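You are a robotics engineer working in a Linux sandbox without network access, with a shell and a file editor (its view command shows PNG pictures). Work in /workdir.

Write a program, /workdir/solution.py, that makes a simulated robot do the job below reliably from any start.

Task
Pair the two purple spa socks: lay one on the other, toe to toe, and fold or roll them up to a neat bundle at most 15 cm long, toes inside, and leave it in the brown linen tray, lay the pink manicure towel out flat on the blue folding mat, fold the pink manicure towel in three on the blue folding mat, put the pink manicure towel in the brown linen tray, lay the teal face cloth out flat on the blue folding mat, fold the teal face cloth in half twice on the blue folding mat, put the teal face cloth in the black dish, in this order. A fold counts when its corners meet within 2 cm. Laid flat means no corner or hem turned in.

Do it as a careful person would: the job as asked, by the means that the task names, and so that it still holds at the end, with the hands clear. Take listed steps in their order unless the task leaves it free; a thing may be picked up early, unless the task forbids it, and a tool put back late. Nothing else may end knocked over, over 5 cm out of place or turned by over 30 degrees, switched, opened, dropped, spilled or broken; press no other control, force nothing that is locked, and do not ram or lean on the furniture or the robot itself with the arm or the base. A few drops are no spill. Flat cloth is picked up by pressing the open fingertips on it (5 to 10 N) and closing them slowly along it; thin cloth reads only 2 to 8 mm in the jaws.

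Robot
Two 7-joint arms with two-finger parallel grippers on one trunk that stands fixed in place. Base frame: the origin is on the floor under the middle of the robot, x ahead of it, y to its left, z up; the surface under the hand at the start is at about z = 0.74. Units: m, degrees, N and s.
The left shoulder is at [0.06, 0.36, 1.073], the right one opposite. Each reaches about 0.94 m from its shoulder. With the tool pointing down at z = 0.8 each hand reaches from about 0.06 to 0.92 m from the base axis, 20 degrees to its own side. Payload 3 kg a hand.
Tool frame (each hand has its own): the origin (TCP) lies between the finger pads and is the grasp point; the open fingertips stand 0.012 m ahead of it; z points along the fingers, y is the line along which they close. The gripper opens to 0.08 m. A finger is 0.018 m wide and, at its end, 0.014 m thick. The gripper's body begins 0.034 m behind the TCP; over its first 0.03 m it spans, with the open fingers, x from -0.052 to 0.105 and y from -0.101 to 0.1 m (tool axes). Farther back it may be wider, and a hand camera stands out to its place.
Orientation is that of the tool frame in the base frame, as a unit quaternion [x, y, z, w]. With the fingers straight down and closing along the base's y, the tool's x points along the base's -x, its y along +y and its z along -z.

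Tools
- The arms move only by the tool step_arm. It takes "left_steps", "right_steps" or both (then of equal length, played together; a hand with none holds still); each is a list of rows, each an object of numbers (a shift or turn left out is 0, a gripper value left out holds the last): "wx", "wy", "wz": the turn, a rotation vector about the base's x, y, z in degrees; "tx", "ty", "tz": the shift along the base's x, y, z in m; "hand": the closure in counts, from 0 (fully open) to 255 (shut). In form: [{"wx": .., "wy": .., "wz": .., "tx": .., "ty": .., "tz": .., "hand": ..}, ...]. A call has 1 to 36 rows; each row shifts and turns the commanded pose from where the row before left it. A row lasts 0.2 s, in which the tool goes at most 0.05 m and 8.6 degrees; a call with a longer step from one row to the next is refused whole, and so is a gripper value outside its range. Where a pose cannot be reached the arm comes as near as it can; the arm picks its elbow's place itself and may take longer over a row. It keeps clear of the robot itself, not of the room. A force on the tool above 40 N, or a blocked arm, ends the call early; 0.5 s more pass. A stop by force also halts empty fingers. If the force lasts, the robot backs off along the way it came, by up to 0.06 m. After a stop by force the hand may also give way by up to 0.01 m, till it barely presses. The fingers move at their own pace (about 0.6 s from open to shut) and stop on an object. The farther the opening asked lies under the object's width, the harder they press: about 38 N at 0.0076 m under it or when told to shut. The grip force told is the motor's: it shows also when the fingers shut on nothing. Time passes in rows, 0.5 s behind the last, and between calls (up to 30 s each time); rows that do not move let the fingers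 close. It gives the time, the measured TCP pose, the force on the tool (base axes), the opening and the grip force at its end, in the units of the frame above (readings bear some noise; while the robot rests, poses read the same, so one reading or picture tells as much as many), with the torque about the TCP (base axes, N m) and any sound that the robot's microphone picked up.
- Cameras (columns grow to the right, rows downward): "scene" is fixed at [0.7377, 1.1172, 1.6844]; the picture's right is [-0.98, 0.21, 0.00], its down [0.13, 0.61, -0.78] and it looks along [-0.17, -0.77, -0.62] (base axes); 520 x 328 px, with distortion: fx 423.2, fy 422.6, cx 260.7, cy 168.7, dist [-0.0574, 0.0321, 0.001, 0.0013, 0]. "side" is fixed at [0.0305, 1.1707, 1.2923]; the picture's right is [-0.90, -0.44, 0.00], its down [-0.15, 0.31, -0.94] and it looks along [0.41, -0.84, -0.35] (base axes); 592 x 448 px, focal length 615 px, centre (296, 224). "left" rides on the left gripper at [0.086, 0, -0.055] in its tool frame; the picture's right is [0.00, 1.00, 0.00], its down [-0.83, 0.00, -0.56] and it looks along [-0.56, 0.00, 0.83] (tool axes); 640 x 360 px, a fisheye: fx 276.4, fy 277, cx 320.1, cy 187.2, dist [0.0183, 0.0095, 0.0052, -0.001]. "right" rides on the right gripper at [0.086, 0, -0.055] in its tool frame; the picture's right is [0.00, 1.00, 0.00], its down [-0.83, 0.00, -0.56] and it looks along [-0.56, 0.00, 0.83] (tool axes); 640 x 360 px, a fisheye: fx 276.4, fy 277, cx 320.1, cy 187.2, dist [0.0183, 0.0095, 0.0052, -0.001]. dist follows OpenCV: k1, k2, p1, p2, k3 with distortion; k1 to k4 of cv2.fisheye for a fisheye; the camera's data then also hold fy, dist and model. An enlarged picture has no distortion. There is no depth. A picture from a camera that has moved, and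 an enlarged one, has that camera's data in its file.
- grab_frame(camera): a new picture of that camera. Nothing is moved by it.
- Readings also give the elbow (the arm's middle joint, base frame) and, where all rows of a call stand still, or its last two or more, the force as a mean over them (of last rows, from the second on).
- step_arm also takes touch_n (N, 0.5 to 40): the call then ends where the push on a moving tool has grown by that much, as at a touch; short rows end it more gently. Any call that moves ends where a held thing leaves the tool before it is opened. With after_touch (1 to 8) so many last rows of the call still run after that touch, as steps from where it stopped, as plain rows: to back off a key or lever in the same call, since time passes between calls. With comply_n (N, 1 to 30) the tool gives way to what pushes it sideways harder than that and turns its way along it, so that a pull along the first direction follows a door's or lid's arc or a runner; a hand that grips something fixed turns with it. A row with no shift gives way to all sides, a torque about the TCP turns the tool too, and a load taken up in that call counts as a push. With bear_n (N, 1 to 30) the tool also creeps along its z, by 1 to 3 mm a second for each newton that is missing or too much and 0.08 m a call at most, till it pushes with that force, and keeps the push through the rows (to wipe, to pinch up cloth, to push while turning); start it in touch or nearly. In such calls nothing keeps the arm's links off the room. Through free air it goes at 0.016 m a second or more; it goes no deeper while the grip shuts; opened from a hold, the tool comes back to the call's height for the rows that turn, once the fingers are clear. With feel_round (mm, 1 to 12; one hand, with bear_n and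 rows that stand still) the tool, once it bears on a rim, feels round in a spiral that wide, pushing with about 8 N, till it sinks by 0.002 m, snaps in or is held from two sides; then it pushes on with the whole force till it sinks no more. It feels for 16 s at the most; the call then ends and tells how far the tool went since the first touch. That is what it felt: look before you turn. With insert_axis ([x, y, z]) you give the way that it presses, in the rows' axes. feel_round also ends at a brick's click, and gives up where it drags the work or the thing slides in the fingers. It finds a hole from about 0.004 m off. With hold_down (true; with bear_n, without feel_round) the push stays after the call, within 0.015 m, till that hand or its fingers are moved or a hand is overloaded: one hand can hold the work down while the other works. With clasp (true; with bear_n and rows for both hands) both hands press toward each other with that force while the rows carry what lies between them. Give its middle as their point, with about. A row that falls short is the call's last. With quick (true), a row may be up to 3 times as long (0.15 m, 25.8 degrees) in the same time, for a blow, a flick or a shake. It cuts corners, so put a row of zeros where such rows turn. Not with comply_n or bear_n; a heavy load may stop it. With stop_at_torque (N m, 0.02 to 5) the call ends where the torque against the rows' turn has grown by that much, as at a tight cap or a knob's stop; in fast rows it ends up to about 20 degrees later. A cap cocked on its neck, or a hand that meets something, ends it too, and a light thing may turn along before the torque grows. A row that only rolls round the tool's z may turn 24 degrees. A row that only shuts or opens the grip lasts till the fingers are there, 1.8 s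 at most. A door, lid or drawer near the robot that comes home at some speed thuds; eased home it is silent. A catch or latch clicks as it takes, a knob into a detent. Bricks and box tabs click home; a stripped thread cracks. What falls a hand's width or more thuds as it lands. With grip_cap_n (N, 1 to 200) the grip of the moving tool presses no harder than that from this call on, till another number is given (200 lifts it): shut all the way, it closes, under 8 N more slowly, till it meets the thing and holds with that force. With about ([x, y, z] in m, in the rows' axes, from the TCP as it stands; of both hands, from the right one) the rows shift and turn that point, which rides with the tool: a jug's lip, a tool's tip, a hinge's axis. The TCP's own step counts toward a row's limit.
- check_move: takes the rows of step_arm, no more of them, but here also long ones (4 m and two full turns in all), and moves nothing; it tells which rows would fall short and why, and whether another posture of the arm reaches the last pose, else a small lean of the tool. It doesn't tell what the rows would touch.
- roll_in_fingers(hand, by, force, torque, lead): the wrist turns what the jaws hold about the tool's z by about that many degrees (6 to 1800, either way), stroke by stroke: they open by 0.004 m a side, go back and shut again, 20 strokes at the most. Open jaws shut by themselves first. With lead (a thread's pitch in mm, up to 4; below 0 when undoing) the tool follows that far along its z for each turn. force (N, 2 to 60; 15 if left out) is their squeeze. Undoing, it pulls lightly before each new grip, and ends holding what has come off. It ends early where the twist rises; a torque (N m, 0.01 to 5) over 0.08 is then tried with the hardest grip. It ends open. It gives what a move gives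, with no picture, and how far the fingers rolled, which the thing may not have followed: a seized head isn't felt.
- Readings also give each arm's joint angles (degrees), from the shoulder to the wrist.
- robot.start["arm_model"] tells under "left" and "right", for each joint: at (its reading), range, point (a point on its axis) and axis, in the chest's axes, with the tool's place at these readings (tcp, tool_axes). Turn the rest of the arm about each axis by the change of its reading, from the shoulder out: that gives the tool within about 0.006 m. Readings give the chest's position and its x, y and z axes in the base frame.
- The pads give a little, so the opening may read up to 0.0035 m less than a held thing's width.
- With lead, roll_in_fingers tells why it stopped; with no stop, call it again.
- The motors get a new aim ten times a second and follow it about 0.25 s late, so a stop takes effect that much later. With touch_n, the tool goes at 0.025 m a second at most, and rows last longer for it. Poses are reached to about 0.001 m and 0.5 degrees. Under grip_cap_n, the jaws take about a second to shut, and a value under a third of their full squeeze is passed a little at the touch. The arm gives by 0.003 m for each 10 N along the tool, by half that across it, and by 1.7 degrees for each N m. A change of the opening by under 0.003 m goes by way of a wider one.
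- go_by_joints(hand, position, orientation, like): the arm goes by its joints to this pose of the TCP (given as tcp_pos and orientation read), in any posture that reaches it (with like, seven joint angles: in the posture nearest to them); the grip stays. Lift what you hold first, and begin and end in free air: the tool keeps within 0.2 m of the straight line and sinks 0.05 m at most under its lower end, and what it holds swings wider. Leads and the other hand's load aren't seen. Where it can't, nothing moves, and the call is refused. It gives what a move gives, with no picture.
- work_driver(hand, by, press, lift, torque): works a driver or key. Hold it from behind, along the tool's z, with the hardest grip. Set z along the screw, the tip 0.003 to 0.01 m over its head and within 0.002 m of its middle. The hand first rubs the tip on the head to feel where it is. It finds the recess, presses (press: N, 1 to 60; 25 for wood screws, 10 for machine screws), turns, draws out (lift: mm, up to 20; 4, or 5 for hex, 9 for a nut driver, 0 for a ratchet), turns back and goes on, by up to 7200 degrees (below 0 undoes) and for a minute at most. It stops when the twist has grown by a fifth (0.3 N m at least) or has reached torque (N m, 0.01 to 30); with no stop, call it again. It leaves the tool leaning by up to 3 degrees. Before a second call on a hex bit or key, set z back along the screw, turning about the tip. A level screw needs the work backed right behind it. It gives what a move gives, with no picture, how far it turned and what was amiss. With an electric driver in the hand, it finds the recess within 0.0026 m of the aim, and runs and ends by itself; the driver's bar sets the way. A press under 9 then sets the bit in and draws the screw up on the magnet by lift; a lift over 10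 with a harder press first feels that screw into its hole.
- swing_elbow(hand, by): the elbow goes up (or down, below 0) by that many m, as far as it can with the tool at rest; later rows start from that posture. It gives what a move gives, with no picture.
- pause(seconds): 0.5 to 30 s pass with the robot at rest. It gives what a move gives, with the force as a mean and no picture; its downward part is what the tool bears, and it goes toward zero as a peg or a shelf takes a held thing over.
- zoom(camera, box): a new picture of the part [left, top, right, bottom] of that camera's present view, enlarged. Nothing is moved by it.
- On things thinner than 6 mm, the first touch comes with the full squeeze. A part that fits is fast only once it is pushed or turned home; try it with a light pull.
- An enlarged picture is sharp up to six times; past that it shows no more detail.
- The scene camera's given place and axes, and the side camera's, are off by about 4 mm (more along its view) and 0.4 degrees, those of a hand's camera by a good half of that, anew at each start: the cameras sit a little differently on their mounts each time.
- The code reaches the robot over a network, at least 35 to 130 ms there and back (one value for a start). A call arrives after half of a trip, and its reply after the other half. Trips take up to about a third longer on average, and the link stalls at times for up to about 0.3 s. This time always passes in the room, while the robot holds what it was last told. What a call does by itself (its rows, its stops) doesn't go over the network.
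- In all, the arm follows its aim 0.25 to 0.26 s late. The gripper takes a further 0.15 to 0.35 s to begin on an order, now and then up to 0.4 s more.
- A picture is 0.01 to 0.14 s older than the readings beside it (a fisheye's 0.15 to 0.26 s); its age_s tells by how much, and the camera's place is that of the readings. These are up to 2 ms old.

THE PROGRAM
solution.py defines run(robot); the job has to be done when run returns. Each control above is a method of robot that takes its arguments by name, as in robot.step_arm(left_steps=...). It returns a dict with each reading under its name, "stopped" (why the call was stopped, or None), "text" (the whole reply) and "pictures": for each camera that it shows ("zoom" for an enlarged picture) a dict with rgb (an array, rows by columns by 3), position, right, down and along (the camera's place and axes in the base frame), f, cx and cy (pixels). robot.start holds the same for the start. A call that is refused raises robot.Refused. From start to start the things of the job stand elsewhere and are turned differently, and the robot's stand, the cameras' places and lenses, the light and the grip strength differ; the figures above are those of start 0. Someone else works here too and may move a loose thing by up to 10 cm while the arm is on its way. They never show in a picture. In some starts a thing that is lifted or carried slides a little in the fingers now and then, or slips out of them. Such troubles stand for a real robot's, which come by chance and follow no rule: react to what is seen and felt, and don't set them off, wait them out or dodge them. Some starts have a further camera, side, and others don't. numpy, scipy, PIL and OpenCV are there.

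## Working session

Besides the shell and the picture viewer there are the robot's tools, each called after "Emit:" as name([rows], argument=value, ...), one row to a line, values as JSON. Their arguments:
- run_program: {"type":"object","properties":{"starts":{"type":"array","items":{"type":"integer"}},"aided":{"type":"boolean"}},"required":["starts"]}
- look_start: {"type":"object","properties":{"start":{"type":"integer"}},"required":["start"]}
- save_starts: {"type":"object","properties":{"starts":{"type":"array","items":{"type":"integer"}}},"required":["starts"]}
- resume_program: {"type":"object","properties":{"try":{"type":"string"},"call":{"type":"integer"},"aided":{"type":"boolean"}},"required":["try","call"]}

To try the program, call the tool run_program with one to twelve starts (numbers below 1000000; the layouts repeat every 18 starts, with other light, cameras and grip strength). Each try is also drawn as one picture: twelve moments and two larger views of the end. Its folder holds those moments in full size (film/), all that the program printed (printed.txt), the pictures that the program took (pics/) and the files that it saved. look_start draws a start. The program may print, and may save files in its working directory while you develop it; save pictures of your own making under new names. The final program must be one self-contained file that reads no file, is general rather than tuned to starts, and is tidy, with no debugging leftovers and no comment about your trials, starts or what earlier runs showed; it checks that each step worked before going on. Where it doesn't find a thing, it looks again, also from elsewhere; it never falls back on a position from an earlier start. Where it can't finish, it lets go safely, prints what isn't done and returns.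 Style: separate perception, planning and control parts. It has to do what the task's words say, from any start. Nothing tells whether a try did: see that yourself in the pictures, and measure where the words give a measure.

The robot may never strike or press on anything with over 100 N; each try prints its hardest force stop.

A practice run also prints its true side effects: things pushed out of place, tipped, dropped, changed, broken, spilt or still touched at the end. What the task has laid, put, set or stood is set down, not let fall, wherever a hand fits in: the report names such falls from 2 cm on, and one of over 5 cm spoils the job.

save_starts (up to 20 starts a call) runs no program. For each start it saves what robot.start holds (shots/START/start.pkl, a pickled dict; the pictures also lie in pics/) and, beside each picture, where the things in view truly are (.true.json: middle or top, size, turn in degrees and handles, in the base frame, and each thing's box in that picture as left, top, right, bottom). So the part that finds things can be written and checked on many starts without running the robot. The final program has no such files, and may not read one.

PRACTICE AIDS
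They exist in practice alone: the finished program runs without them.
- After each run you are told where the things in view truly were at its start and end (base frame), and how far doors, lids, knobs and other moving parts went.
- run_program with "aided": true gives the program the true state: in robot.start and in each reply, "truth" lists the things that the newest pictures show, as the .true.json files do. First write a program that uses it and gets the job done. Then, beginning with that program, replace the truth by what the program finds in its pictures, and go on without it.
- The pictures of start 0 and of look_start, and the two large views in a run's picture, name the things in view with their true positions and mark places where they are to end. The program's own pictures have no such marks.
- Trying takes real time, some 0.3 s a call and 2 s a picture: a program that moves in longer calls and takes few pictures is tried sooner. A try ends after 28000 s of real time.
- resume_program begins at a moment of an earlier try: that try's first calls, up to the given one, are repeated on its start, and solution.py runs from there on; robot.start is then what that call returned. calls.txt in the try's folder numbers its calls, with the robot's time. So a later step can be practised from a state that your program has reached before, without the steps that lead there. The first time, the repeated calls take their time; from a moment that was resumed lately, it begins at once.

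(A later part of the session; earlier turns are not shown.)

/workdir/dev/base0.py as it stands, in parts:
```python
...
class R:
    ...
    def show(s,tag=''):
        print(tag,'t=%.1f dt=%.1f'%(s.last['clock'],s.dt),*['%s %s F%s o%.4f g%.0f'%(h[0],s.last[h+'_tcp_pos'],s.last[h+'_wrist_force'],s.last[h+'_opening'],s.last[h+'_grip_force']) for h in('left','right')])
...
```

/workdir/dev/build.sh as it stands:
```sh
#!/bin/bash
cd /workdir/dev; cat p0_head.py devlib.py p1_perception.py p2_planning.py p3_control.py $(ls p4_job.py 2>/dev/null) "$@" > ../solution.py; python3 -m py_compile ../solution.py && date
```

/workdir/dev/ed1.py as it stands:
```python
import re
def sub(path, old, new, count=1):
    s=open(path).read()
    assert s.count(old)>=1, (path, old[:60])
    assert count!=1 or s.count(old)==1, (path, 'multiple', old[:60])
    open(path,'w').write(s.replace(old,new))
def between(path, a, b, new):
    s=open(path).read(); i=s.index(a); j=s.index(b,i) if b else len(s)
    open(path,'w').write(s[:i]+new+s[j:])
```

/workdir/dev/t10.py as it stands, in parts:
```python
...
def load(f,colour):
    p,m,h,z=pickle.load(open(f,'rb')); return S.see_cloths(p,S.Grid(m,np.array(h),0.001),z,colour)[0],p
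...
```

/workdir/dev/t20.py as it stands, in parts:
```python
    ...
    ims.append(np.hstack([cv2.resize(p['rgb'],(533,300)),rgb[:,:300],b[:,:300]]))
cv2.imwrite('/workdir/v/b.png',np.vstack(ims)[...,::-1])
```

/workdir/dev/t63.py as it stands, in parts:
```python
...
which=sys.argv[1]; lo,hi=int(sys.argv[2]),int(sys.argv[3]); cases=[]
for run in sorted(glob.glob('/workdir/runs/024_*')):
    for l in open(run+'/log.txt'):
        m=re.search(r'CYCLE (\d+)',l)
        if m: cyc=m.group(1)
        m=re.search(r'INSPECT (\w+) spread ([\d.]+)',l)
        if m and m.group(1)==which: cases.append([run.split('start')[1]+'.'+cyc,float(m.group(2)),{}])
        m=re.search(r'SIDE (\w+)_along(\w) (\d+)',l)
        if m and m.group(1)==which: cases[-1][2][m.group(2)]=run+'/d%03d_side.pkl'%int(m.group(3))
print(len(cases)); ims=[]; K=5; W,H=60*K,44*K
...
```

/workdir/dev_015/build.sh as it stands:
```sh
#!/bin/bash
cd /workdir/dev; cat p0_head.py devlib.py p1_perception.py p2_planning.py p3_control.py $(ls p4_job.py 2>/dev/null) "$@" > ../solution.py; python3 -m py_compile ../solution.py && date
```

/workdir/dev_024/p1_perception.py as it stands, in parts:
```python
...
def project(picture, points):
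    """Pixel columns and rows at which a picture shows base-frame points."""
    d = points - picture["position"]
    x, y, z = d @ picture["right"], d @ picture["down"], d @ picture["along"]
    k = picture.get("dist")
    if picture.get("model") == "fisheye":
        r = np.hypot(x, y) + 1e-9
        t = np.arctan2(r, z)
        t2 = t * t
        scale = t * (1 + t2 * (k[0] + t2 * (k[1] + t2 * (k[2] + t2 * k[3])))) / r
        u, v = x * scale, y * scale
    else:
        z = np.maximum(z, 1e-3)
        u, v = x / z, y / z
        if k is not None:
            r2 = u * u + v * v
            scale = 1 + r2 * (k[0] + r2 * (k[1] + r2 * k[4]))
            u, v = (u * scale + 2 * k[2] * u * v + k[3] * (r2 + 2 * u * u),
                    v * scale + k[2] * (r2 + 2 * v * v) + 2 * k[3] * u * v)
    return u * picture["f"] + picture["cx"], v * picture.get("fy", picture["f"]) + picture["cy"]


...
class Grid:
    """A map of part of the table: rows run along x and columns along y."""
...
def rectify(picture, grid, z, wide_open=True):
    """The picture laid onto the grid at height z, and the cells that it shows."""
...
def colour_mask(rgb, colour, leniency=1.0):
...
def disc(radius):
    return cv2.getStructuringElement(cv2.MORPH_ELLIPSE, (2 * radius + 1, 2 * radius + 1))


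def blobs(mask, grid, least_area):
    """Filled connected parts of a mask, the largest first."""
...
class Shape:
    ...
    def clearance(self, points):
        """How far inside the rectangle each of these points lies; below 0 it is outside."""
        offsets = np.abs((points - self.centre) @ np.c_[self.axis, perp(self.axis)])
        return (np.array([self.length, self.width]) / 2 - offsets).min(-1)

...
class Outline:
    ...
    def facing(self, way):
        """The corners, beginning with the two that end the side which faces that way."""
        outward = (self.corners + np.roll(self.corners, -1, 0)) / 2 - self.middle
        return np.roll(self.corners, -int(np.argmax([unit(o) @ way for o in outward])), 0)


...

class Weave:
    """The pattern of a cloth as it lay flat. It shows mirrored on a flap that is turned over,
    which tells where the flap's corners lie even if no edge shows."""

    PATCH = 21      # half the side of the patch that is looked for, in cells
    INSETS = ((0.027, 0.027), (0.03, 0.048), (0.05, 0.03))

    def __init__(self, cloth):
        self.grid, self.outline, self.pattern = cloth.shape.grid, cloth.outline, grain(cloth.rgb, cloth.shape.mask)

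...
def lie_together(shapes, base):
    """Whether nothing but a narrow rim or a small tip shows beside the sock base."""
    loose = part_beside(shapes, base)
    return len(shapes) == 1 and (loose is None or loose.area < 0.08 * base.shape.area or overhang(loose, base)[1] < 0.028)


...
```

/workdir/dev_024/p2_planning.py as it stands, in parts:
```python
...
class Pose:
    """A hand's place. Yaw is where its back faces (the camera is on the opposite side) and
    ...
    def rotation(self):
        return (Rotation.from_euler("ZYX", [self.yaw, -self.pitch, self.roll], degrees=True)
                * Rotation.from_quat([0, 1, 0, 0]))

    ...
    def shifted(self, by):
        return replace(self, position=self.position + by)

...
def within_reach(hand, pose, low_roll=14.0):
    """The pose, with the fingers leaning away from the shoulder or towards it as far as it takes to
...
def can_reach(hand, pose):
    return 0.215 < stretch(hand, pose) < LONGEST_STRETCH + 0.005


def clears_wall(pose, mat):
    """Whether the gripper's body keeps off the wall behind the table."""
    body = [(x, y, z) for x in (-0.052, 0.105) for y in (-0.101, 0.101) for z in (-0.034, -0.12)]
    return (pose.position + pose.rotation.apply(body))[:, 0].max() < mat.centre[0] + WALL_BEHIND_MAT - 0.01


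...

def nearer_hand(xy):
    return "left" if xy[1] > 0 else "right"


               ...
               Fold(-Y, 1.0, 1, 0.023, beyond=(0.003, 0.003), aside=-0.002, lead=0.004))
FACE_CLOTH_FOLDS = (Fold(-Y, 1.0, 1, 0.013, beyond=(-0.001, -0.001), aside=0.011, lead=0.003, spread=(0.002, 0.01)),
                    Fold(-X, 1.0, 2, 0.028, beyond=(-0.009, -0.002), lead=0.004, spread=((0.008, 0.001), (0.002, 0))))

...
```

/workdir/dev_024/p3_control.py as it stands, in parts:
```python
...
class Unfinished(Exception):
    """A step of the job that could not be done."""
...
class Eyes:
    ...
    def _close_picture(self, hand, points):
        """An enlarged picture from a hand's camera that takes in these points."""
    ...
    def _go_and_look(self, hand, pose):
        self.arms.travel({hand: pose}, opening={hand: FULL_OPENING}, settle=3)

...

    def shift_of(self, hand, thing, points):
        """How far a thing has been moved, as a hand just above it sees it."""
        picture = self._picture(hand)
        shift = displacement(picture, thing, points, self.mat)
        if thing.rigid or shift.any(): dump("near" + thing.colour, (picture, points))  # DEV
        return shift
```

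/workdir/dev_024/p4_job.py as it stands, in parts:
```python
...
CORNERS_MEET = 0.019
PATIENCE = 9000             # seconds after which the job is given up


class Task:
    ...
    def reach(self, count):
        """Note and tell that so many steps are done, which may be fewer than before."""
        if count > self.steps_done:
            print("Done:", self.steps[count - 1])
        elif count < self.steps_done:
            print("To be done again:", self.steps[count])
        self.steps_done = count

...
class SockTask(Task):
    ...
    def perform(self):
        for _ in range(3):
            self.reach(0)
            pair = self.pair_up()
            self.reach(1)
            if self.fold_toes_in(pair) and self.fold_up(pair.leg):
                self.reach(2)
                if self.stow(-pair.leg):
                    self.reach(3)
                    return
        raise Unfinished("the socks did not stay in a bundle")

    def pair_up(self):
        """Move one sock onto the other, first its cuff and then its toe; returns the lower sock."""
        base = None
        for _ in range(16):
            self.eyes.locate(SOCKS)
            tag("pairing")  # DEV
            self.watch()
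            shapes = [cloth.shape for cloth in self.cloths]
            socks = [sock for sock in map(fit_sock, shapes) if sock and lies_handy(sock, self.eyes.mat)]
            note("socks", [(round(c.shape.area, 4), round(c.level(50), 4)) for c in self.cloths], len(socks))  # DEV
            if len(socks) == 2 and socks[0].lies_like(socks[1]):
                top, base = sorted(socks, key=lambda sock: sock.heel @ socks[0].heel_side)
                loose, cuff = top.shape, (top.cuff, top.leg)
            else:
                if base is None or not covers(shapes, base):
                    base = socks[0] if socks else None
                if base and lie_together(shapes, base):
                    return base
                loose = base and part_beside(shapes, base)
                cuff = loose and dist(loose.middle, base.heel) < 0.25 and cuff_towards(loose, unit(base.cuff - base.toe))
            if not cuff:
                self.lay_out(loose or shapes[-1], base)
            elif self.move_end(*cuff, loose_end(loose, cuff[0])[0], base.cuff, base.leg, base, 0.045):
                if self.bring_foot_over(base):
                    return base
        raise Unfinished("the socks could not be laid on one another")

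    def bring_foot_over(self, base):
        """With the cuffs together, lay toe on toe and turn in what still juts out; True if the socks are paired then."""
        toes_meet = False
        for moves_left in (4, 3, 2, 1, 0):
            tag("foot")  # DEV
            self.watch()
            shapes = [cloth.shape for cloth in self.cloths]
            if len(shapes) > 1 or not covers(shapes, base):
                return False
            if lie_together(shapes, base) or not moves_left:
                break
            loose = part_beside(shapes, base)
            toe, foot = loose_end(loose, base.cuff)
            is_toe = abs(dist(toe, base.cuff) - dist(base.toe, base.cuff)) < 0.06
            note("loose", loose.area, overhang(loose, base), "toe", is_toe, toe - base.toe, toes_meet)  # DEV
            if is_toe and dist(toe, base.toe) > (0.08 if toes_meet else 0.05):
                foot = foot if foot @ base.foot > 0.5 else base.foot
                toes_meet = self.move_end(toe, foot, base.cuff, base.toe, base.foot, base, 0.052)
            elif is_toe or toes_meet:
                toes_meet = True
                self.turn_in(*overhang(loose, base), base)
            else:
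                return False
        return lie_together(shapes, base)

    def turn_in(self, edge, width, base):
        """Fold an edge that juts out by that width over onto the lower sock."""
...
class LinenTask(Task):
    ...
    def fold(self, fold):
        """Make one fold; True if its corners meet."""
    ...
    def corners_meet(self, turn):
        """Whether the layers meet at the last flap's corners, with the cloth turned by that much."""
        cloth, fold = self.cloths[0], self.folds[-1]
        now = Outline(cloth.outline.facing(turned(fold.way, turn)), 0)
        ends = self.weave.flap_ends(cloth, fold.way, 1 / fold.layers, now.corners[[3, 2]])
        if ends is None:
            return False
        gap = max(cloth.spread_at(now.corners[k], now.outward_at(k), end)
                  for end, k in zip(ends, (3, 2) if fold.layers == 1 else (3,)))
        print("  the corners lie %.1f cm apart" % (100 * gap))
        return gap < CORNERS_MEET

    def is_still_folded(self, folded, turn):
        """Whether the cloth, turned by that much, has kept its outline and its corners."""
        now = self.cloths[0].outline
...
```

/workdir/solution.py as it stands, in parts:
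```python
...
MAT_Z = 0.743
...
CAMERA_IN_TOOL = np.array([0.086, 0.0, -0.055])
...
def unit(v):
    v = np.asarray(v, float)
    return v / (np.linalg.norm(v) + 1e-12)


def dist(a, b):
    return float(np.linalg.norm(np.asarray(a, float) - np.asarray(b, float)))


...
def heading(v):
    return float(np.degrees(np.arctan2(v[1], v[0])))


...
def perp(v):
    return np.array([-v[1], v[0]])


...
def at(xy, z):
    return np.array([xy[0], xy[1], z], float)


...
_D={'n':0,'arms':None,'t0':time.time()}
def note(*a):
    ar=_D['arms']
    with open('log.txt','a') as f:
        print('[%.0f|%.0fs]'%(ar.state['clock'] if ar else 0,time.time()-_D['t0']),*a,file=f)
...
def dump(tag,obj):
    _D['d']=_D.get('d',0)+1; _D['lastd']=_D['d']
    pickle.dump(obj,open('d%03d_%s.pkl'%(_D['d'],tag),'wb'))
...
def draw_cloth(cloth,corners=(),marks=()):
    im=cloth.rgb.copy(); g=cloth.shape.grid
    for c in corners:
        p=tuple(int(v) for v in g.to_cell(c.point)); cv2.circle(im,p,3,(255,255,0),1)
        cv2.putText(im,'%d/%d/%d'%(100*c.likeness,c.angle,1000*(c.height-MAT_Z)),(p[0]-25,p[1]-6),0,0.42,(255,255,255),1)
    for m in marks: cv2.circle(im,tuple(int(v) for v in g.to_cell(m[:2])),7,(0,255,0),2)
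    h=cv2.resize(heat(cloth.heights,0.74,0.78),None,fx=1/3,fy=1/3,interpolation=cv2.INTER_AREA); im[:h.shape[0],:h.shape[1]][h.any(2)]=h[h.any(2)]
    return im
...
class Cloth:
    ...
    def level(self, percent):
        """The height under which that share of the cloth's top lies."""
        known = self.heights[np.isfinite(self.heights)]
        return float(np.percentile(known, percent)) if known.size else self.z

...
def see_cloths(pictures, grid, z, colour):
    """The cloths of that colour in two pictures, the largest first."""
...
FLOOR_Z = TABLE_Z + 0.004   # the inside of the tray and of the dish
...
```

View /workdir/v/a.png

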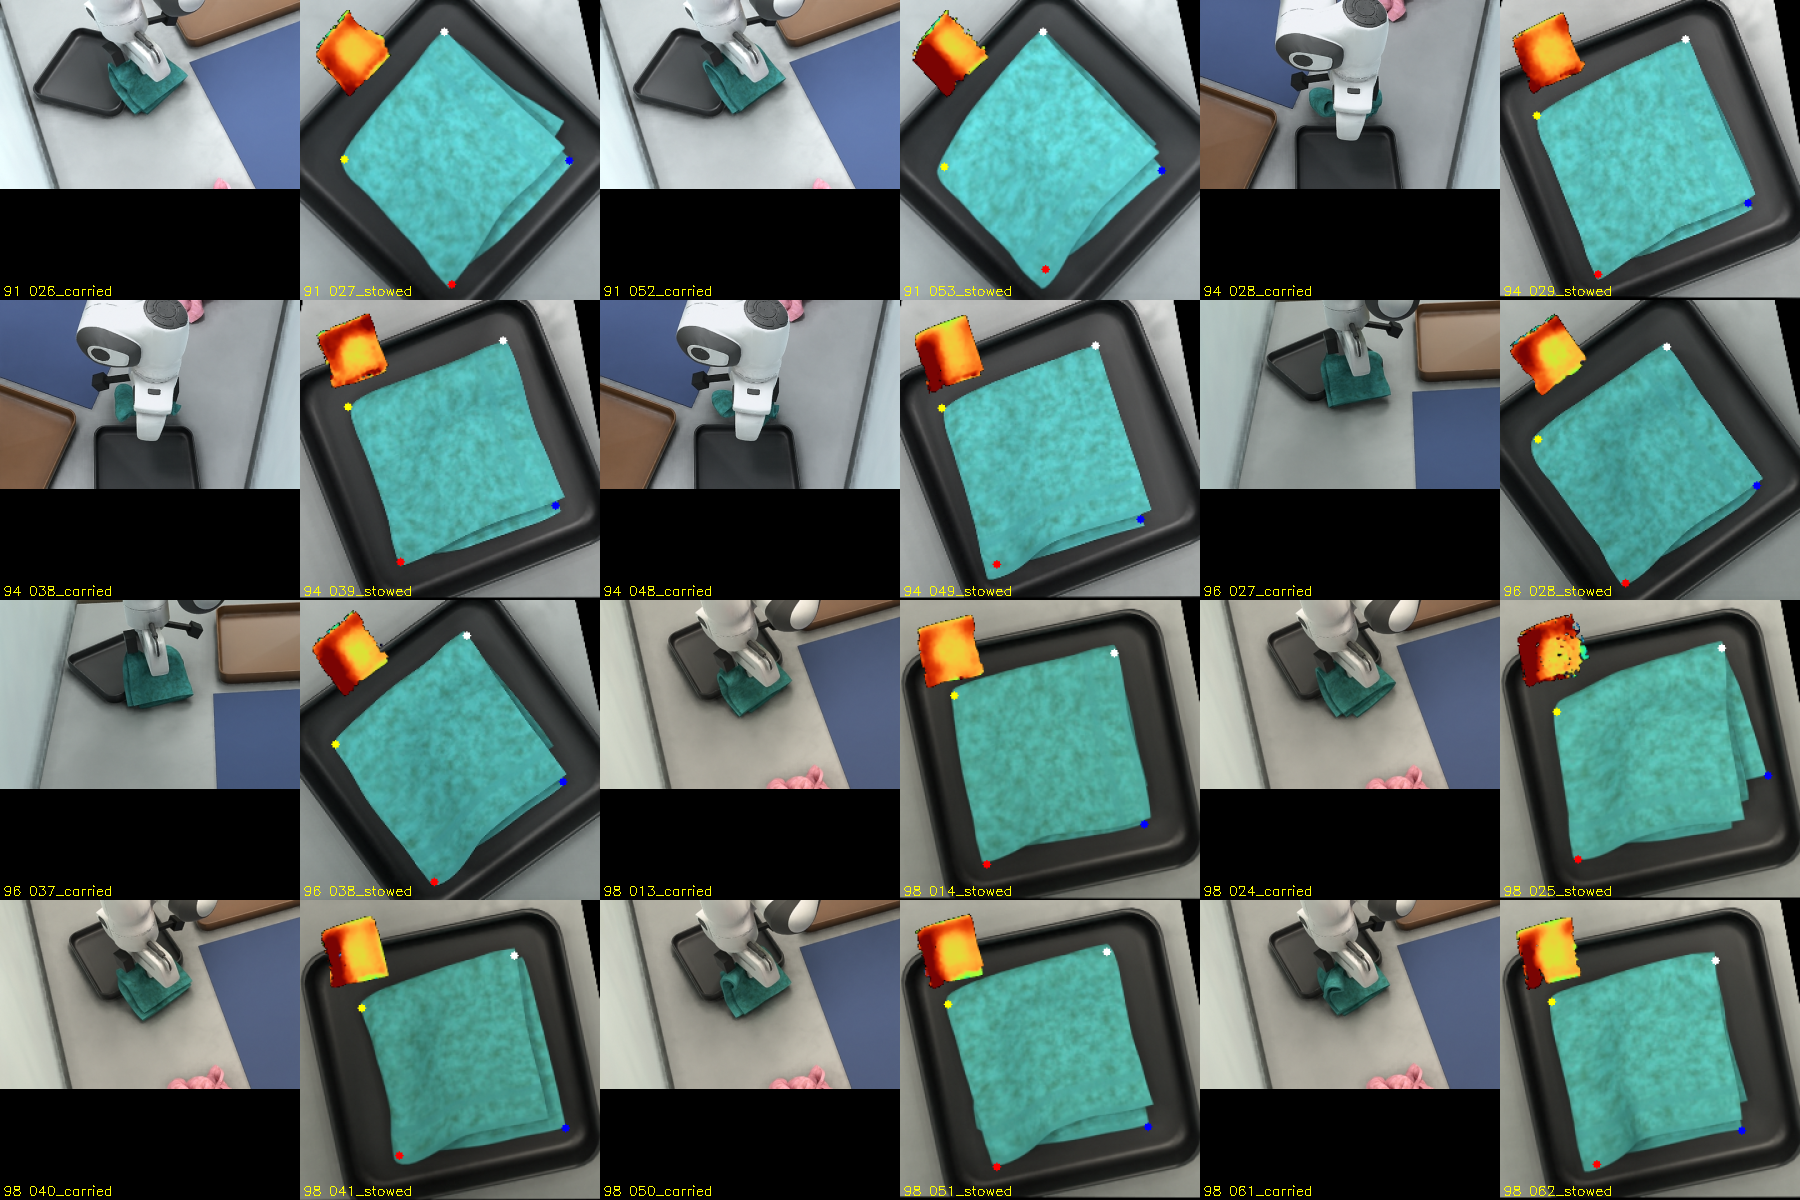

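```bash
cd /workdir; cp dev/ed1.py /tmp/ed1.py; cat > /tmp/e.py <<'EOF'
import sys; sys.path.insert(0,'/tmp')
from ed1 import *
P='/workdir/dev/p1_perception.py'
sub(P,'''class Weave:
''','''def stair_ends(picture, colour, corner, outward, facing, floor):
    """Seen slantwise from the side facing, the layers of a stack on a floor end in a stair. Returns the
    corners of its lowest step and of the one that juts farthest outward, or None if they don't show."""
    grid = Grid(corner, 0.06, 0.0005)
    rgb, seen = rectify(picture, grid, floor)
    shapes = blobs(colour_mask(rgb, colour) & seen, grid, 0.0005)
    if not shapes:
        return None
    axes = np.array([outward, facing])
    points = (shapes[0].outline - corner) @ axes.T
    runs = np.arange(-0.032, 0.04, 0.001)
    hem = np.array([points[points[:, 0] >= run, 1].max(initial=-0.09) for run in runs])
    first = np.argmax(hem[:-3] - hem[3:] > 0.0025)
    lowest = corner + np.array([runs[first + 2], hem[first]]) @ axes
    farthest, eye = corner + points[np.argmax(points @ [1, 0.4])] @ axes, picture["position"]
    return lowest, farthest + (eye[:2] - farthest) * 0.011 / (eye[2] - floor)


class Weave:
''')
EOF
python3 /tmp/e.py; cd dev; ./build.sh r0.py; cat > t64.py <<'EOF'
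import sys,glob,pickle,re,os; sys.path.insert(0,'/workdir'); os.chdir('/tmp')
from solution import *
which=sys.argv[1]; cases=[]
for run in sorted(glob.glob('/workdir/runs/024_*')):
    for l in open(run+'/log.txt'):
        m=re.search(r'CYCLE (\d+)',l)
        if m: cyc=m.group(1)
        m=re.search(r'INSPECT (\w+) spread ([\d.]+)',l)
        if m and m.group(1)==which: cases.append([run.split('start')[1]+'.'+cyc,float(m.group(2)),{}])
        m=re.search(r'SIDE (\w+)_along(\w) (\d+)',l)
        if m and m.group(1)==which: cases[-1][2][m.group(2)]=run+'/d%03d_side.pkl'%int(m.group(3))
ims=[]; fl=MAT_Z if which=='mat' else FLOOR_Z
for name,sp,fs in cases:
    p,c,u,_=pickle.load(open(fs['X'],'rb')); o=-perp(u)
    r=stair_ends(p,'teal',c,o,u,fl); K=3; W,H=75*K,66*K
    rr,q=np.indices((H,W)); pts=at(c,fl)+at(-o,0)*((q-W/2)/K/1000)[...,None]+at(u,0)*((rr-H*.6)/K/1000)[...,None]
    a,b=project(p,pts); im=cv2.remap(p['rgb'],a.astype(np.float32),b.astype(np.float32),cv2.INTER_CUBIC)
    m=colour_mask(im,'teal').astype(np.uint8); im=np.clip(im*1.4,0,255).astype(np.uint8); im[(cv2.dilate(m,disc(1))-m)>0]=(255,120,0)
    s=name+' top %d'%(sp*1000)
    if r is not None:
        for x,col in zip(r,((255,0,0),(255,255,0))): cv2.circle(im,(int(W/2-(x-c)@o*K*1000),int(H*.6+(x-c)@u*K*1000)),3,col,-1)
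        d=(r[1]-r[0]); s+=' x %d y %d'%(round(d@o*1000),round(-d@u*1000))
    e=p['position']-at(c,fl); print(s,'| eye lat %.3f back %.3f up %.3f'%(e[:2]@o,e[:2]@u,e[2]),'u %.0f'%heading(u),c.round(2))
    cv2.putText(im,s,(3,H-6),0,0.45,(255,255,255),1); ims.append(im)
C=8; ims+=[ims[0]*0]*(-len(ims)%C); cv2.imwrite('/workdir/v/a.png',np.vstack([np.hstack(ims[i:i+C]) for i in range(0,len(ims),C)])[...,::-1])
EOF
python3 t64.py dish
```

```text
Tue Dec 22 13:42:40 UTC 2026
100.0 top 24 x 14 y 15 | eye lat -0.000 back 0.128 up 0.135 u 100 [ 0.77 -0.2 ]
100.1 top 21 x 15 y 17 | eye lat -0.001 back 0.123 up 0.134 u 100 [ 0.77 -0.2 ]
100.2 top 19 x 13 y 13 | eye lat -0.001 back 0.125 up 0.138 u 98 [ 0.77 -0.19]
101.0 top 5 x -1 y -9 | eye lat -0.001 back 0.122 up 0.131 u 95 [ 0.8  -0.27]
101.1 top 9 x 18 y 7 | eye lat 0.001 back 0.122 up 0.136 u 94 [ 0.8  -0.27]
101.2 top 16 x 10 y 12 | eye lat -0.001 back 0.124 up 0.133 u 90 [ 0.8  -0.27]
90.0 top 3 x 20 y 5 | eye lat -0.002 back 0.125 up 0.133 u 153 [ 0.77 -0.28]
91.0 top 28 x 23 y 16 | eye lat -0.000 back 0.126 up 0.137 u 139 [ 0.78 -0.25]
91.2 top 19 x 16 y 14 | eye lat 0.000 back 0.127 up 0.137 u 133 [ 0.78 -0.25]
92.0 top 4 x -2 y -10 | eye lat -0.020 back 0.130 up 0.142 u 92 [ 0.87 -0.3 ]
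92.1 top 11 x 18 y 16 | eye lat -0.019 back 0.135 up 0.147 u 93 [ 0.86 -0.29]
93.0 top 16 x 13 y 13 | eye lat 0.002 back 0.125 up 0.137 u 91 [ 0.83 -0.36]
93.1 top 27 x 21 y 16 | eye lat 0.001 back 0.124 up 0.137 u 92 [ 0.83 -0.36]
94.0 top 12 x 17 y 10 | eye lat 0.003 back 0.120 up 0.130 u 114 [ 0.78 -0.29]
94.1 top 14 x 18 y 0 | eye lat -0.001 back 0.121 up 0.128 u 109 [ 0.78 -0.29]
94.2 top 15 x 18 y 6 | eye lat -0.001 back 0.122 up 0.131 u 108 [ 0.79 -0.3 ]
95.1 top 5 x 16 y -3 | eye lat -0.000 back 0.123 up 0.134 u 71 [ 0.83 -0.37]
95.2 top 8 x 32 y 1 | eye lat -0.000 back 0.125 up 0.132 u 66 [ 0.83 -0.37]
95.3 top 20 x 11 y -5 | eye lat 0.002 back 0.126 up 0.136 u 68 [ 0.82 -0.37]
96.0 top 11 x -1 y -10 | eye lat -0.000 back 0.123 up 0.133 u 125 [ 0.8  -0.29]
96.1 top 10 x 27 y 7 | eye lat -0.001 back 0.123 up 0.133 u 127 [ 0.8 -0.3]
97.0 top 20 x -2 y -10 | eye lat -0.004 back 0.125 up 0.142 u 77 [ 0.87 -0.29]
97.1 top 22 x 23 y 21 | eye lat -0.005 back 0.124 up 0.147 u 69 [ 0.87 -0.3 ]
98.0 top 9 x 27 y 6 | eye lat -0.003 back 0.129 up 0.144 u 102 [ 0.79 -0.18]
98.1 top 48 x 38 y 28 | eye lat -0.001 back 0.131 up 0.145 u 102 [ 0.79 -0.19]
98.2 top 15 x 18 y 4 | eye lat -0.000 back 0.129 up 0.143 u 105 [ 0.79 -0.18]
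98.3 top 18 x 26 y -3 | eye lat -0.002 back 0.132 up 0.144 u 104 [ 0.78 -0.18]
98.4 top 19 x 15 y 15 | eye lat -0.003 back 0.130 up 0.143 u 102 [ 0.8  -0.19]
99.0 top 4 x 15 y 7 | eye lat -0.001 back 0.126 up 0.136 u 105 [ 0.77 -0.33]
99.1 top 13 x 12 y 10 | eye lat -0.001 back 0.127 up 0.138 u 104 [ 0.76 -0.33]
99.2 top 11 x 19 y 10 | eye lat -0.001 back 0.126 up 0.139 u 105 [ 0.76 -0.33]
```

View /workdir/v/a.png

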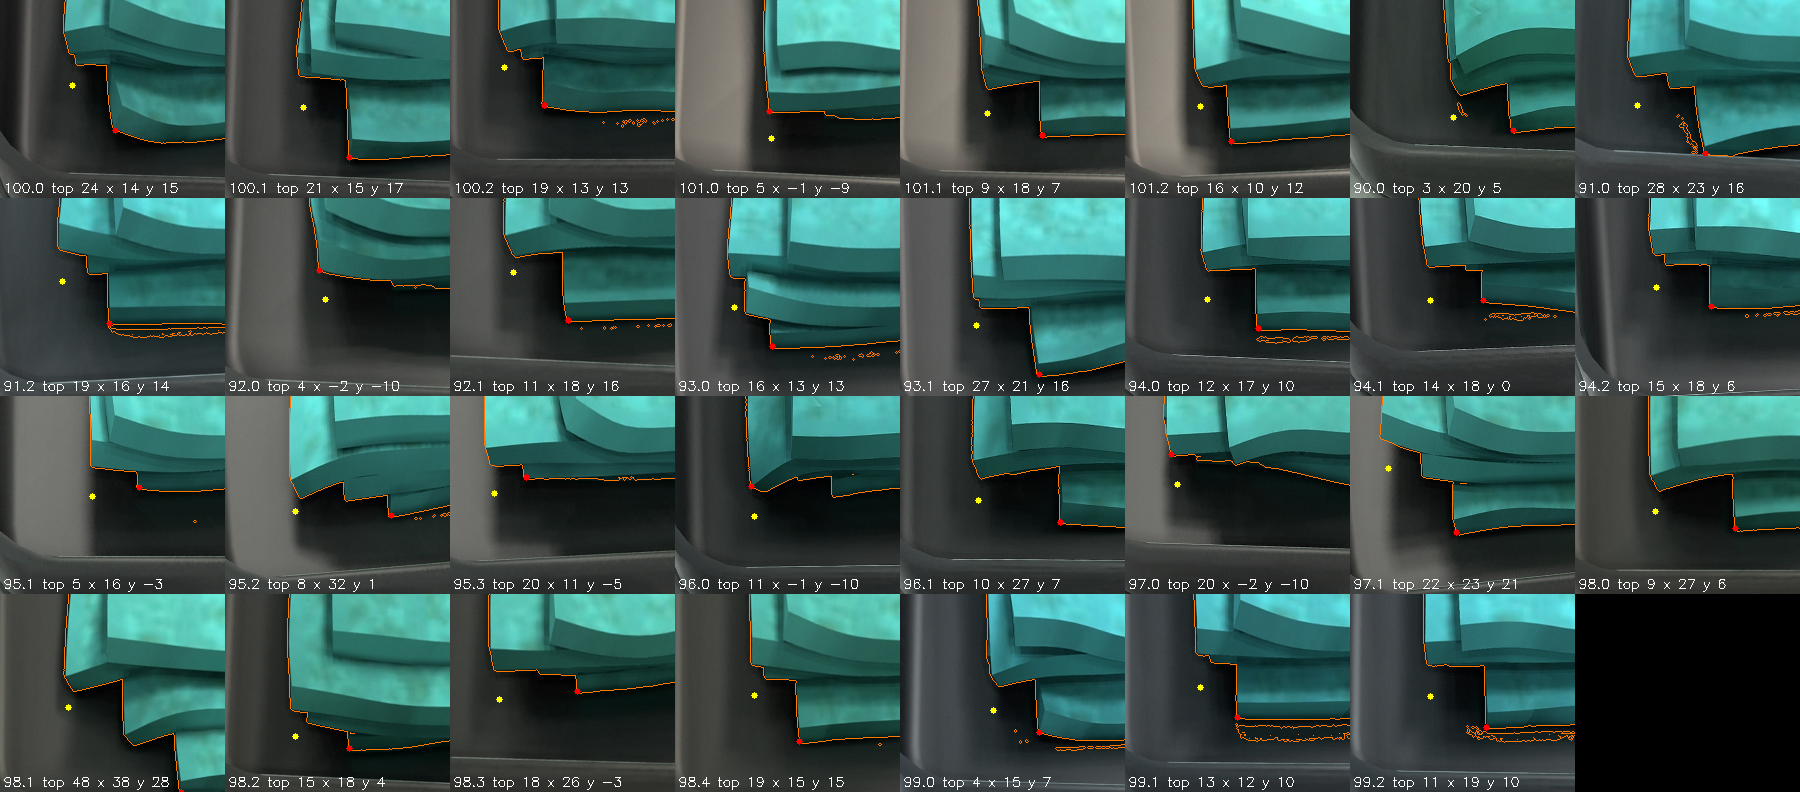

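```bash
cd /workdir; python3 - <<'EOF'
import glob,re,subprocess
res={l.split()[0]:' '.join(l.split()[1:7]) for l in subprocess.run('python3 dev/t64.py dish',shell=True,capture_output=True,text=True).stdout.splitlines()}
mat={l.split()[0]:' '.join(l.split()[1:7]) for l in subprocess.run('python3 dev/t64.py mat',shell=True,capture_output=True,text=True).stdout.splitlines()}
for run in sorted(glob.glob('runs/024_*')):
    for l in open(run+'/log.txt'):
        if 'CYCLE' in l: c=l.split()[-1]
        if '] pinch' in l: p=l.split('pinch')[1].strip()
        if '] release' in l: r=l.split(']')[-1].strip()
        if '] TOWED' in l:
            k=run.split('start')[1]+'.'+c; print(k,'mat',mat.get(k),'| dish',res.get(k),p[10:-1],r)
EOF
cat > dev/t65.py <<'EOF'
import sys,glob,pickle,re,os; sys.path.insert(0,'/workdir'); os.chdir('/tmp')
from solution import *
ims=[]
for run in sorted(glob.glob('/workdir/runs/024_*'))+sorted(glob.glob('/workdir/runs/020_*')):
    L=open(run+'/log.txt').read().split('\n'); last=None; tagn=None
    for l in L:
        m=re.search(r'pic \d+ purple_(\w+)',l)
        if m: prev,tagn=tagn,m.group(1)
        if m and tagn=='half' and prev!='half' and last:
            f=run+'/d%03d_purple.pkl'%last
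            if not os.path.exists(f) or os.path.getsize(f)==0: continue
            p,mm,h,z=pickle.load(open(f,'rb')); c=see_cloths(p,Grid(mm,np.array(h),0.001),z,'purple')[0]
            s='%s r%d l%d/%d/%d'%(run.split('start')[1],c.ridge*1000,(c.level(25)-.74)*1000,(c.level(50)-.74)*1000,(c.level(97)-.74)*1000); print(s)
            im=draw_cloth(c); k=260/max(im.shape[:2]); im=cv2.resize(im,None,fx=k,fy=k,interpolation=cv2.INTER_AREA); o=np.zeros((260,200,3),np.uint8); o[:im.shape[0],:im.shape[1]]=im[:260,:200]; cv2.putText(o,s,(2,254),0,0.45,(255,255,0),1); ims.append(o)
        m=re.search(r'\] dump (\d+)',l)
        if m: last=int(m.group(1))
C=8; ims+=[ims[0]*0]*(-len(ims)%C); cv2.imwrite('/workdir/v/b.png',np.vstack([np.hstack(ims[i:i+C]) for i in range(0,len(ims),C)])[...,::-1])
EOF
python3 dev/t65.py | tr '\n' ';'
```

```text
100.0 mat top 12 x 6 y -4 | dish top 24 x 14 y 15 (0.7664, 0.0127, 29.0, 8.9) 0.0 0.012
100.1 mat top 14 x 5 y -5 | dish top 21 x 15 y 17 (0.7668, 0.0139, 27.9, 9.1) -0.7 0.0122
100.2 mat top 13 x 15 y 4 | dish top 19 x 13 y 13 (0.7654, 0.0136, 25.8, 8.6) -0.7 0.0126
101.0 mat top 5 x 13 y -4 | dish top 5 x -1 y -9 (0.7654, 0.0177, 20.6, 9.5) 0.4 0.0142
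101.1 mat top 14 x 12 y 3 | dish top 9 x 18 y 7 (0.7648, 0.0168, 19.1, 6.2) -0.5 0.0153
101.2 mat top 8 x 5 y -5 | dish top 16 x 10 y 12 (0.7634, 0.0158, 20.3, 7.5) -0.8 0.0143
90.0 mat top 3 x 12 y -8 | dish top 3 x 20 y 5 (0.7689, 0.0107, 40.2, 12.0) 1.0 0.0105
91.0 mat top 15 x 12 y 0 | dish top 28 x 23 y 16 (0.7662, 0.0134, 22.9, 7.1) -0.2 0.013
91.2 mat top 10 x 8 y 4 | dish top 19 x 16 y 14 (0.7635, 0.0143, 21.4, 7.8) 0.0 0.0128
92.0 mat top 3 x 14 y -2 | dish top 4 x -2 y -10 (0.7652, 0.0147, 24.0, 6.9) 0.3 0.0136
92.1 mat top 5 x 9 y 1 | dish top 11 x 18 y 16 (0.7677, 0.012, 25.8, 9.9) -0.2 0.012
93.0 mat top 11 x 10 y 0 | dish top 16 x 13 y 13 (0.7653, 0.0119, 28.7, 9.0) 0.0 0.0109
93.1 mat top 5 x 10 y -4 | dish top 27 x 21 y 16 (0.7666, 0.014, 28.2, 7.0) 0.5 0.0124
94.0 mat top 11 x 10 y -7 | dish top 12 x 17 y 10 (0.767, 0.0124, 24.1, 10.0) 0.4 0.012
94.1 mat top 6 x 13 y 5 | dish top 14 x 18 y 0 (0.7648, 0.015, 23.0, 10.7) 0.4 0.0129
94.2 mat top 18 x 9 y 0 | dish top 15 x 18 y 6 (0.7645, 0.0136, 25.7, 6.6) 0.2 0.0136
95.1 mat top 3 x 13 y -11 | dish top 5 x 16 y -3 (0.7646, 0.0144, 29.8, 7.1) 0.9 0.0134
95.2 mat top 13 x 27 y 1 | dish top 8 x 32 y 1 (0.7683, 0.0161, 29.4, 7.4) 0.8 0.014
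95.3 mat top 22 x 4 y -3 | dish top 20 x 11 y -5 (0.7669, 0.0159, 31.3, 6.6) 0.2 0.0137
96.0 mat top 5 x 23 y -8 | dish top 11 x -1 y -10 (0.7642, 0.0163, 27.9, 6.1) 1.5 0.0155
96.1 mat top 11 x 15 y -1 | dish top 10 x 27 y 7 (0.7629, 0.013, 29.9, 6.5) 0.4 0.0115
97.0 mat top 7 x 9 y -7 | dish top 20 x -2 y -10 (0.7669, 0.0128, 27.8, 12.6) -0.3 0.0119
97.1 mat top 17 x 22 y 15 | dish top 22 x 23 y 21 (0.769, 0.0128, 26.2, 10.4) 0.1 0.0103
98.0 mat top 4 x 20 y -7 | dish top 9 x 27 y 6 (0.7665, 0.0123, 40.5, 10.2) -0.8 0.0115
98.1 mat top 14 x 19 y 6 | dish top 48 x 38 y 28 (0.7694, 0.0097, 38.1, 11.6) 0.7 0.0086
98.2 mat top 10 x 16 y 6 | dish top 15 x 18 y 4 (0.7629, 0.0121, 41.8, 6.6) -0.6 0.0109
98.3 mat top 15 x 24 y 0 | dish top 18 x 26 y -3 (0.7674, 0.0126, 42.2, 9.2) 0.3 0.0119
98.4 mat top 6 x 0 y -13 | dish top 19 x 15 y 15 (0.7678, 0.0116, 42.7, 9.9) 0.5 0.0111
99.0 mat top 3 x 6 y -5 | dish top 4 x 15 y 7 (0.7647, 0.0119, 43.1, 7.0) -0.1 0.0113
99.1 mat top 7 x 5 y -5 | dish top 13 x 12 y 10 (0.7672, 0.0111, 43.1, 7.0) -0.4 0.011
99.2 mat top 4 x 14 y 1 | dish top 11 x 19 y 10 (0.7677, 0.0112, 42.8, 9.7) -0.2 0.0107
100 r10 l11/12/21;101 r15 l10/11/26;90 r18 l8/11/27;91 r9 l10/11/20;93 r8 l10/11/18;95 r18 l9/12/28;98 r39 l5/8/45;99 r10 l8/9/18;68 r12 l9/12/22;
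```

View /workdir/v/b.png

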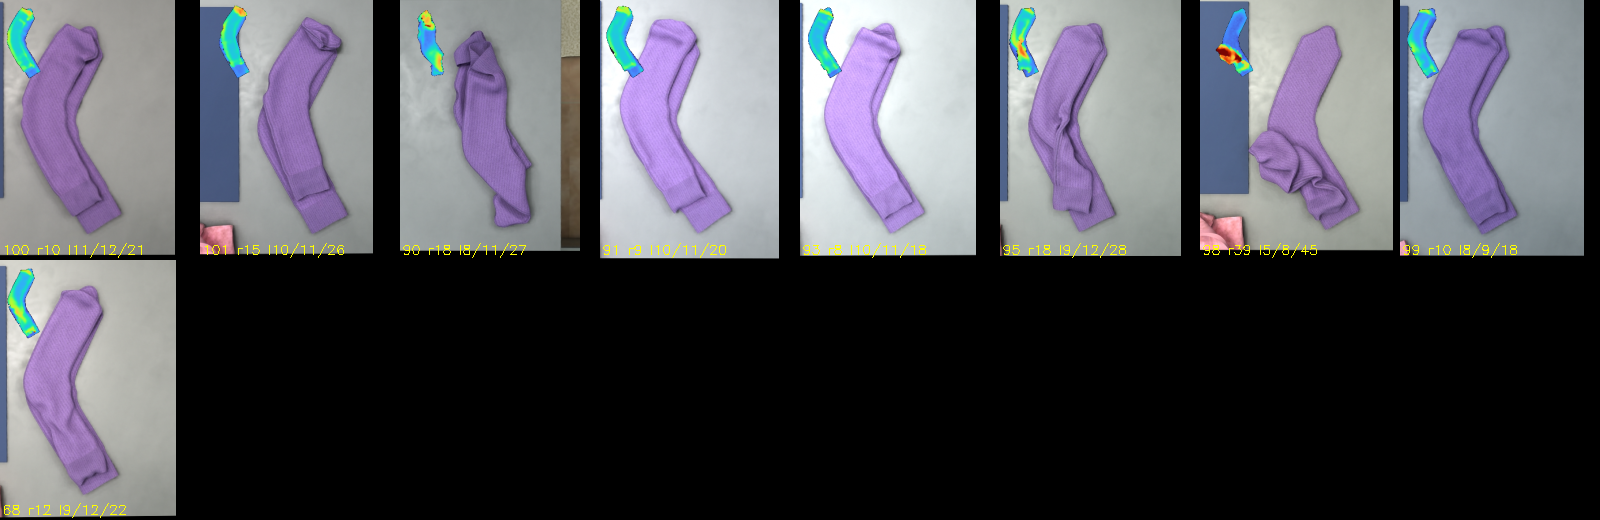

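```bash
cd /workdir; cat > /tmp/e.py <<'EOF'
import sys; sys.path.insert(0,'/tmp')
from ed1 import *
D='/workdir/dev/'
P=D+'p1_perception.py'
s=open(P).read(); a=s.index('def stair_ends'); b=s.index('class Weave:')
s=s[:a]+'''def stair_gap(picture, colour, corner, outward, facing):
    """How far the lowest layer's corner, which may be hidden from above, lies from the one that juts farthest
    outward. Seen slantwise from the side facing, the layers end in a stair whose first step is the lowest one."""
    grid = Grid(corner, 0.06, 0.0005)
    rgb, seen = rectify(picture, grid, MAT_Z)
    mask, light = colour_mask(rgb, colour) & seen, rgb.max(2)
    shapes = mask.any() and blobs(mask & (light > 0.17 * np.median(light[mask])), grid, 0.0005)    # without reflections
    if not shapes:
        return 0.0
    axes = np.array([outward, facing])
    points, eye = (shapes[0].outline - corner) @ axes.T, axes @ (picture["position"][:2] - corner)
    runs = np.arange(-0.03, 0.04, 0.001)
    hem = np.array([points[np.abs(points[:, 0] - run - 0.001) <= 0.001, 1].max(initial=-0.09) for run in runs])
    step = np.argmax(hem[:-3] - hem[3:] > 0.0025)
    farthest = points[np.argmax(points @ [1, 0.4])]
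    farthest = farthest + (eye - farthest) * 0.011 / (picture["position"][2] - MAT_Z)    # it lies two layers up
    note("STAIR x %.0f y %.0f" % (1000 * (farthest[0] - runs[step] - 0.0025), 1000 * (hem[step] - farthest[1])))  # DEV
    return float(np.hypot(farthest[0] - runs[step] - 0.0025, max(hem[step] - farthest[1], 0)))


'''+s[b:]
open(P,'w').write(s)
P=D+'p2_planning.py'
sub(P,'''def nearer_hand(xy):''','''def slant_pose(hand, target, facing, back):
    """The pose from which a hand's camera looks slantwise at a place, from that far back on the side facing."""
    upright = Pose(np.zeros(3), float(np.clip(heading(-facing), -75, 75)))
    camera = at(target + facing * back, MAT_Z + 0.136)
    return within_reach(hand, upright.shifted(camera - upright.rotation.apply(CAMERA_IN_TOOL)))


def nearer_hand(xy):''')
sub(P,'''beyond=(-0.001, -0.001), aside=0.011, lead=0.003, spread=(0.002, 0.01)),''','''beyond=(0.002, 0.005), aside=0.011, lead=0.003, spread=(0.002, 0.01)),''')
sub(P,'''beyond=(-0.009, -0.002), lead=0.004, spread=((0.008, 0.001), (0.002, 0))))''','''beyond=(-0.012, -0.005), lead=0.004, spread=((0.008, 0.001), (0.004, 0))))''')
P=D+'p3_control.py'
sub(P,'''    def shift_of(self, hand, thing, points):''','''    def gap_under(self, thing, corner, outward, facing):
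        """Look at the corner of a stack from the side facing: how far its lowest layer is from the one that juts
        farthest outward. Off the mat the look is steeper, to get over a container's rim."""
        hand = nearer_hand(corner + Y * 0.1)
        pose = slant_pose(hand, corner, facing, 0.18 if self.mat.clearance(corner) > -0.02 else 0.125)
        if not (can_reach(hand, pose) and clears_wall(pose, self.mat)):
            note("no slant view")  # DEV
            return 0.0
        self._go_and_look(hand, pose)
        around = [at(corner + facing * a + outward * b, MAT_Z + 0.011) for a in (-0.035, 0.035) for b in (-0.04, 0.04)]
        picture = self._close_picture(hand, np.array(around))
        dump("side", (picture, corner, facing, outward)); note("SIDE", _D["lastd"])  # DEV
        return stair_gap(picture, thing.colour, corner, outward, facing)

    def shift_of(self, hand, thing, points):''')
P=D+'p4_job.py'
sub(P,'''                  for end, k in zip(ends, (3, 2) if fold.layers == 1 else (3,)))
''','''                  for end, k in zip(ends, (3, 2) if fold.layers == 1 else (3,)))
        note("TOP %.0f" % (1000 * gap))  # DEV
        if fold.layers > 1:
            outward = unit(now.corners[3] - now.corners[0])
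            gap = max(gap, self.eyes.gap_under(self.thing, ends[0], outward, perp(outward)))
''')
sub(P,'''            is_toe = abs(dist(toe, base.cuff) - dist(base.toe, base.cuff)) < 0.06''','''            is_toe = -0.11 < dist(toe, base.cuff) - dist(base.toe, base.cuff) < 0.06''')
sub(P,'''                if base and lie_together(shapes, base):
''','''                if base and self.are_paired(base):
''')
sub(P,'''        return lie_together(shapes, base)

''','''        return self.are_paired(base)

    def are_paired(self, base):
        """Whether the other sock lies on the sock base, and not in a heap."""
        return lie_together([cloth.shape for cloth in self.cloths], base) and self.cloths[0].ridge < 0.03

''')
sub(P,'''                    self.reach(3)
                    return
        raise Unfinished("the %s did not stay folded"''','''                    self.reach(3)
                    return
                self.reach(1)
                if time.monotonic() > self.deadline - TIME_TO_REFOLD:
                    break
        raise Unfinished("the %s did not stay folded"''')
sub(P,'''PATIENCE = 9000             # seconds after which the job is given up
''','''PATIENCE = 9000             # seconds after which the job is given up
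TIME_TO_REFOLD = 700        # with less time left, a cloth is not taken out of its container again
''')
EOF
python3 /tmp/e.py; cd dev; ./build.sh r0.py; cat > t66.py <<'EOF'
import sys,glob,pickle,re,os; sys.path.insert(0,'/workdir'); os.chdir('/tmp')
import solution; from solution import *
out=[]; solution.note=lambda *a: out.append(a[0][6:])
for which in ('dish','mat'):
  for run in sorted(glob.glob('/workdir/runs/024_*')):
    for l in open(run+'/log.txt'):
        m=re.search(r'offset left \S+ \[ ?(\S+) +(\S+?) ?\]',l)
        if m: mc=np.array([float(m.group(1)),float(m.group(2))])
        m=re.search(r'CYCLE (\d+)',l)
        if m: cyc=m.group(1)
        m=re.search(r'INSPECT.*corners (\[\[.*\]\])',l)
        if m: C=np.array(eval(m.group(1)))
        m=re.search(r'SIDE %s_alongX (\d+)'%which,l)
        if m:
            p,c,u,_=pickle.load(open(run+'/d%03d_side.pkl'%int(m.group(1)),'rb')); o=unit(C[3]-C[0]); assert perp(o)@u>.999
            g=stair_gap(p,'teal',c,o,u); h=nearer_hand(c+Y*.1); q=slant_pose(h,c,u,.125 if which=='dish' else .18)
            class M: centre=mc
            print(run.split('start')[1]+'.'+cyc,out[-1],'g%.0f'%(g*1000),'' if can_reach(h,q) and clears_wall(q,M) else 'NO',('d%.0f'%(1000*dist(q.position+q.rotation.apply(CAMERA_IN_TOOL),p['position'])))*(which=='dish'),end='; ')
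  print()
EOF
python3 t66.py; cat r0.py; sed -n 1,12p mock.py
```

```text
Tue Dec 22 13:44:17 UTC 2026
100.0 x 14 y 15 g21  d3; 100.1 x 15 y 17 g23  d2; 100.2 x 12 y 10 g16  d3; 101.0 x -1 y -10 g1  d5; 101.1 x 17 y 6 g18  d3; 101.2 x 10 y 13 g16  d2; 90.0 x 19 y 6 g20  d3; 91.0 x 22 y 17 g28  d3; 91.2 x 15 y 14 g21  d3; 92.0 x -2 y -10 g2  d15; 92.1 x 18 y 16 g24  d20; 93.0 x 12 y 13 g18 NO d7; 93.1 x 20 y 16 g26 NO d6; 94.0 x 16 y 10 g19  d8; 94.1 x 17 y 0 g17  d8; 94.2 x 18 y 6 g19  d5; 95.1 x 15 y -3 g15 NO d18; 95.2 x 31 y 0 g31 NO d19; 95.3 x 10 y -7 g10 NO d20; 96.0 x 25 y -7 g25  d3; 96.1 x 26 y 6 g27  d3; 97.0 x -3 y -11 g3 NO d27; 97.1 x 23 y 21 g31 NO d31; 98.0 x 26 y 7 g27  d10; 98.1 x 37 y 28 g47  d12; 98.2 x 18 y 4 g18  d9; 98.3 x 26 y -3 g26  d12; 98.4 x 15 y 15 g21  d10; 99.0 x 15 y 9 g18  d1; 99.1 x 12 y 10 g16  d4; 99.2 x 19 y 11 g22  d4; 
100.0 x 6 y -4 g6  ; 100.1 x 4 y -5 g4  ; 100.2 x 15 y 4 g15  ; 101.0 x 13 y -4 g13  ; 101.1 x 11 y 3 g12  ; 101.2 x 4 y -5 g4  ; 90.0 x 11 y -8 g11  ; 91.0 x 11 y 0 g11  ; 91.2 x 7 y 4 g9  ; 92.0 x 14 y -2 g14  ; 92.1 x 8 y 1 g8  ; 93.0 x 9 y 0 g9  ; 93.1 x 10 y -4 g10  ; 93.2 x 18 y 8 g19  ; 94.0 x 9 y -7 g9  ; 94.1 x 13 y 5 g14  ; 94.2 x 8 y -0 g8  ; 95.1 x 12 y -11 g12  ; 95.2 x 27 y 1 g27  ; 95.3 x 3 y -3 g3  ; 96.0 x 23 y -8 g23  ; 96.1 x 14 y -1 g14  ; 97.0 x 9 y -7 g9  ; 97.1 x 22 y 15 g26  ; 98.0 x 20 y -7 g20  ; 98.1 x 18 y 6 g19  ; 98.2 x 16 y 6 g17  ; 98.3 x 23 y 0 g23  ; 98.4 x -0 y -13 g0  ; 99.0 x 5 y -5 g5  ; 99.1 x 4 y -5 g4  ; 99.2 x 14 y 1 g14  ; 

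"""Dry run of solution.py with a kinematic stand-in; looks replay stored pictures."""
import sys,os,pickle,glob,numpy as np,shutil
from scipy.spatial.transform import Rotation as R
class Fake:
    class Refused(Exception): pass
    def __init__(s,n):
        s.start=pickle.load(open('/workdir/shots/%d/start.pkl'%(n%18),'rb')); s.s={k:v for k,v in s.start.items() if k!='pictures'}; s.calls=0
    def step_arm(s,**k):
        s.calls+=1
        for h in ('left','right'):
            rows=k.get(h+'_steps') or []; assert len(rows)<=36
            for r in rows:
```

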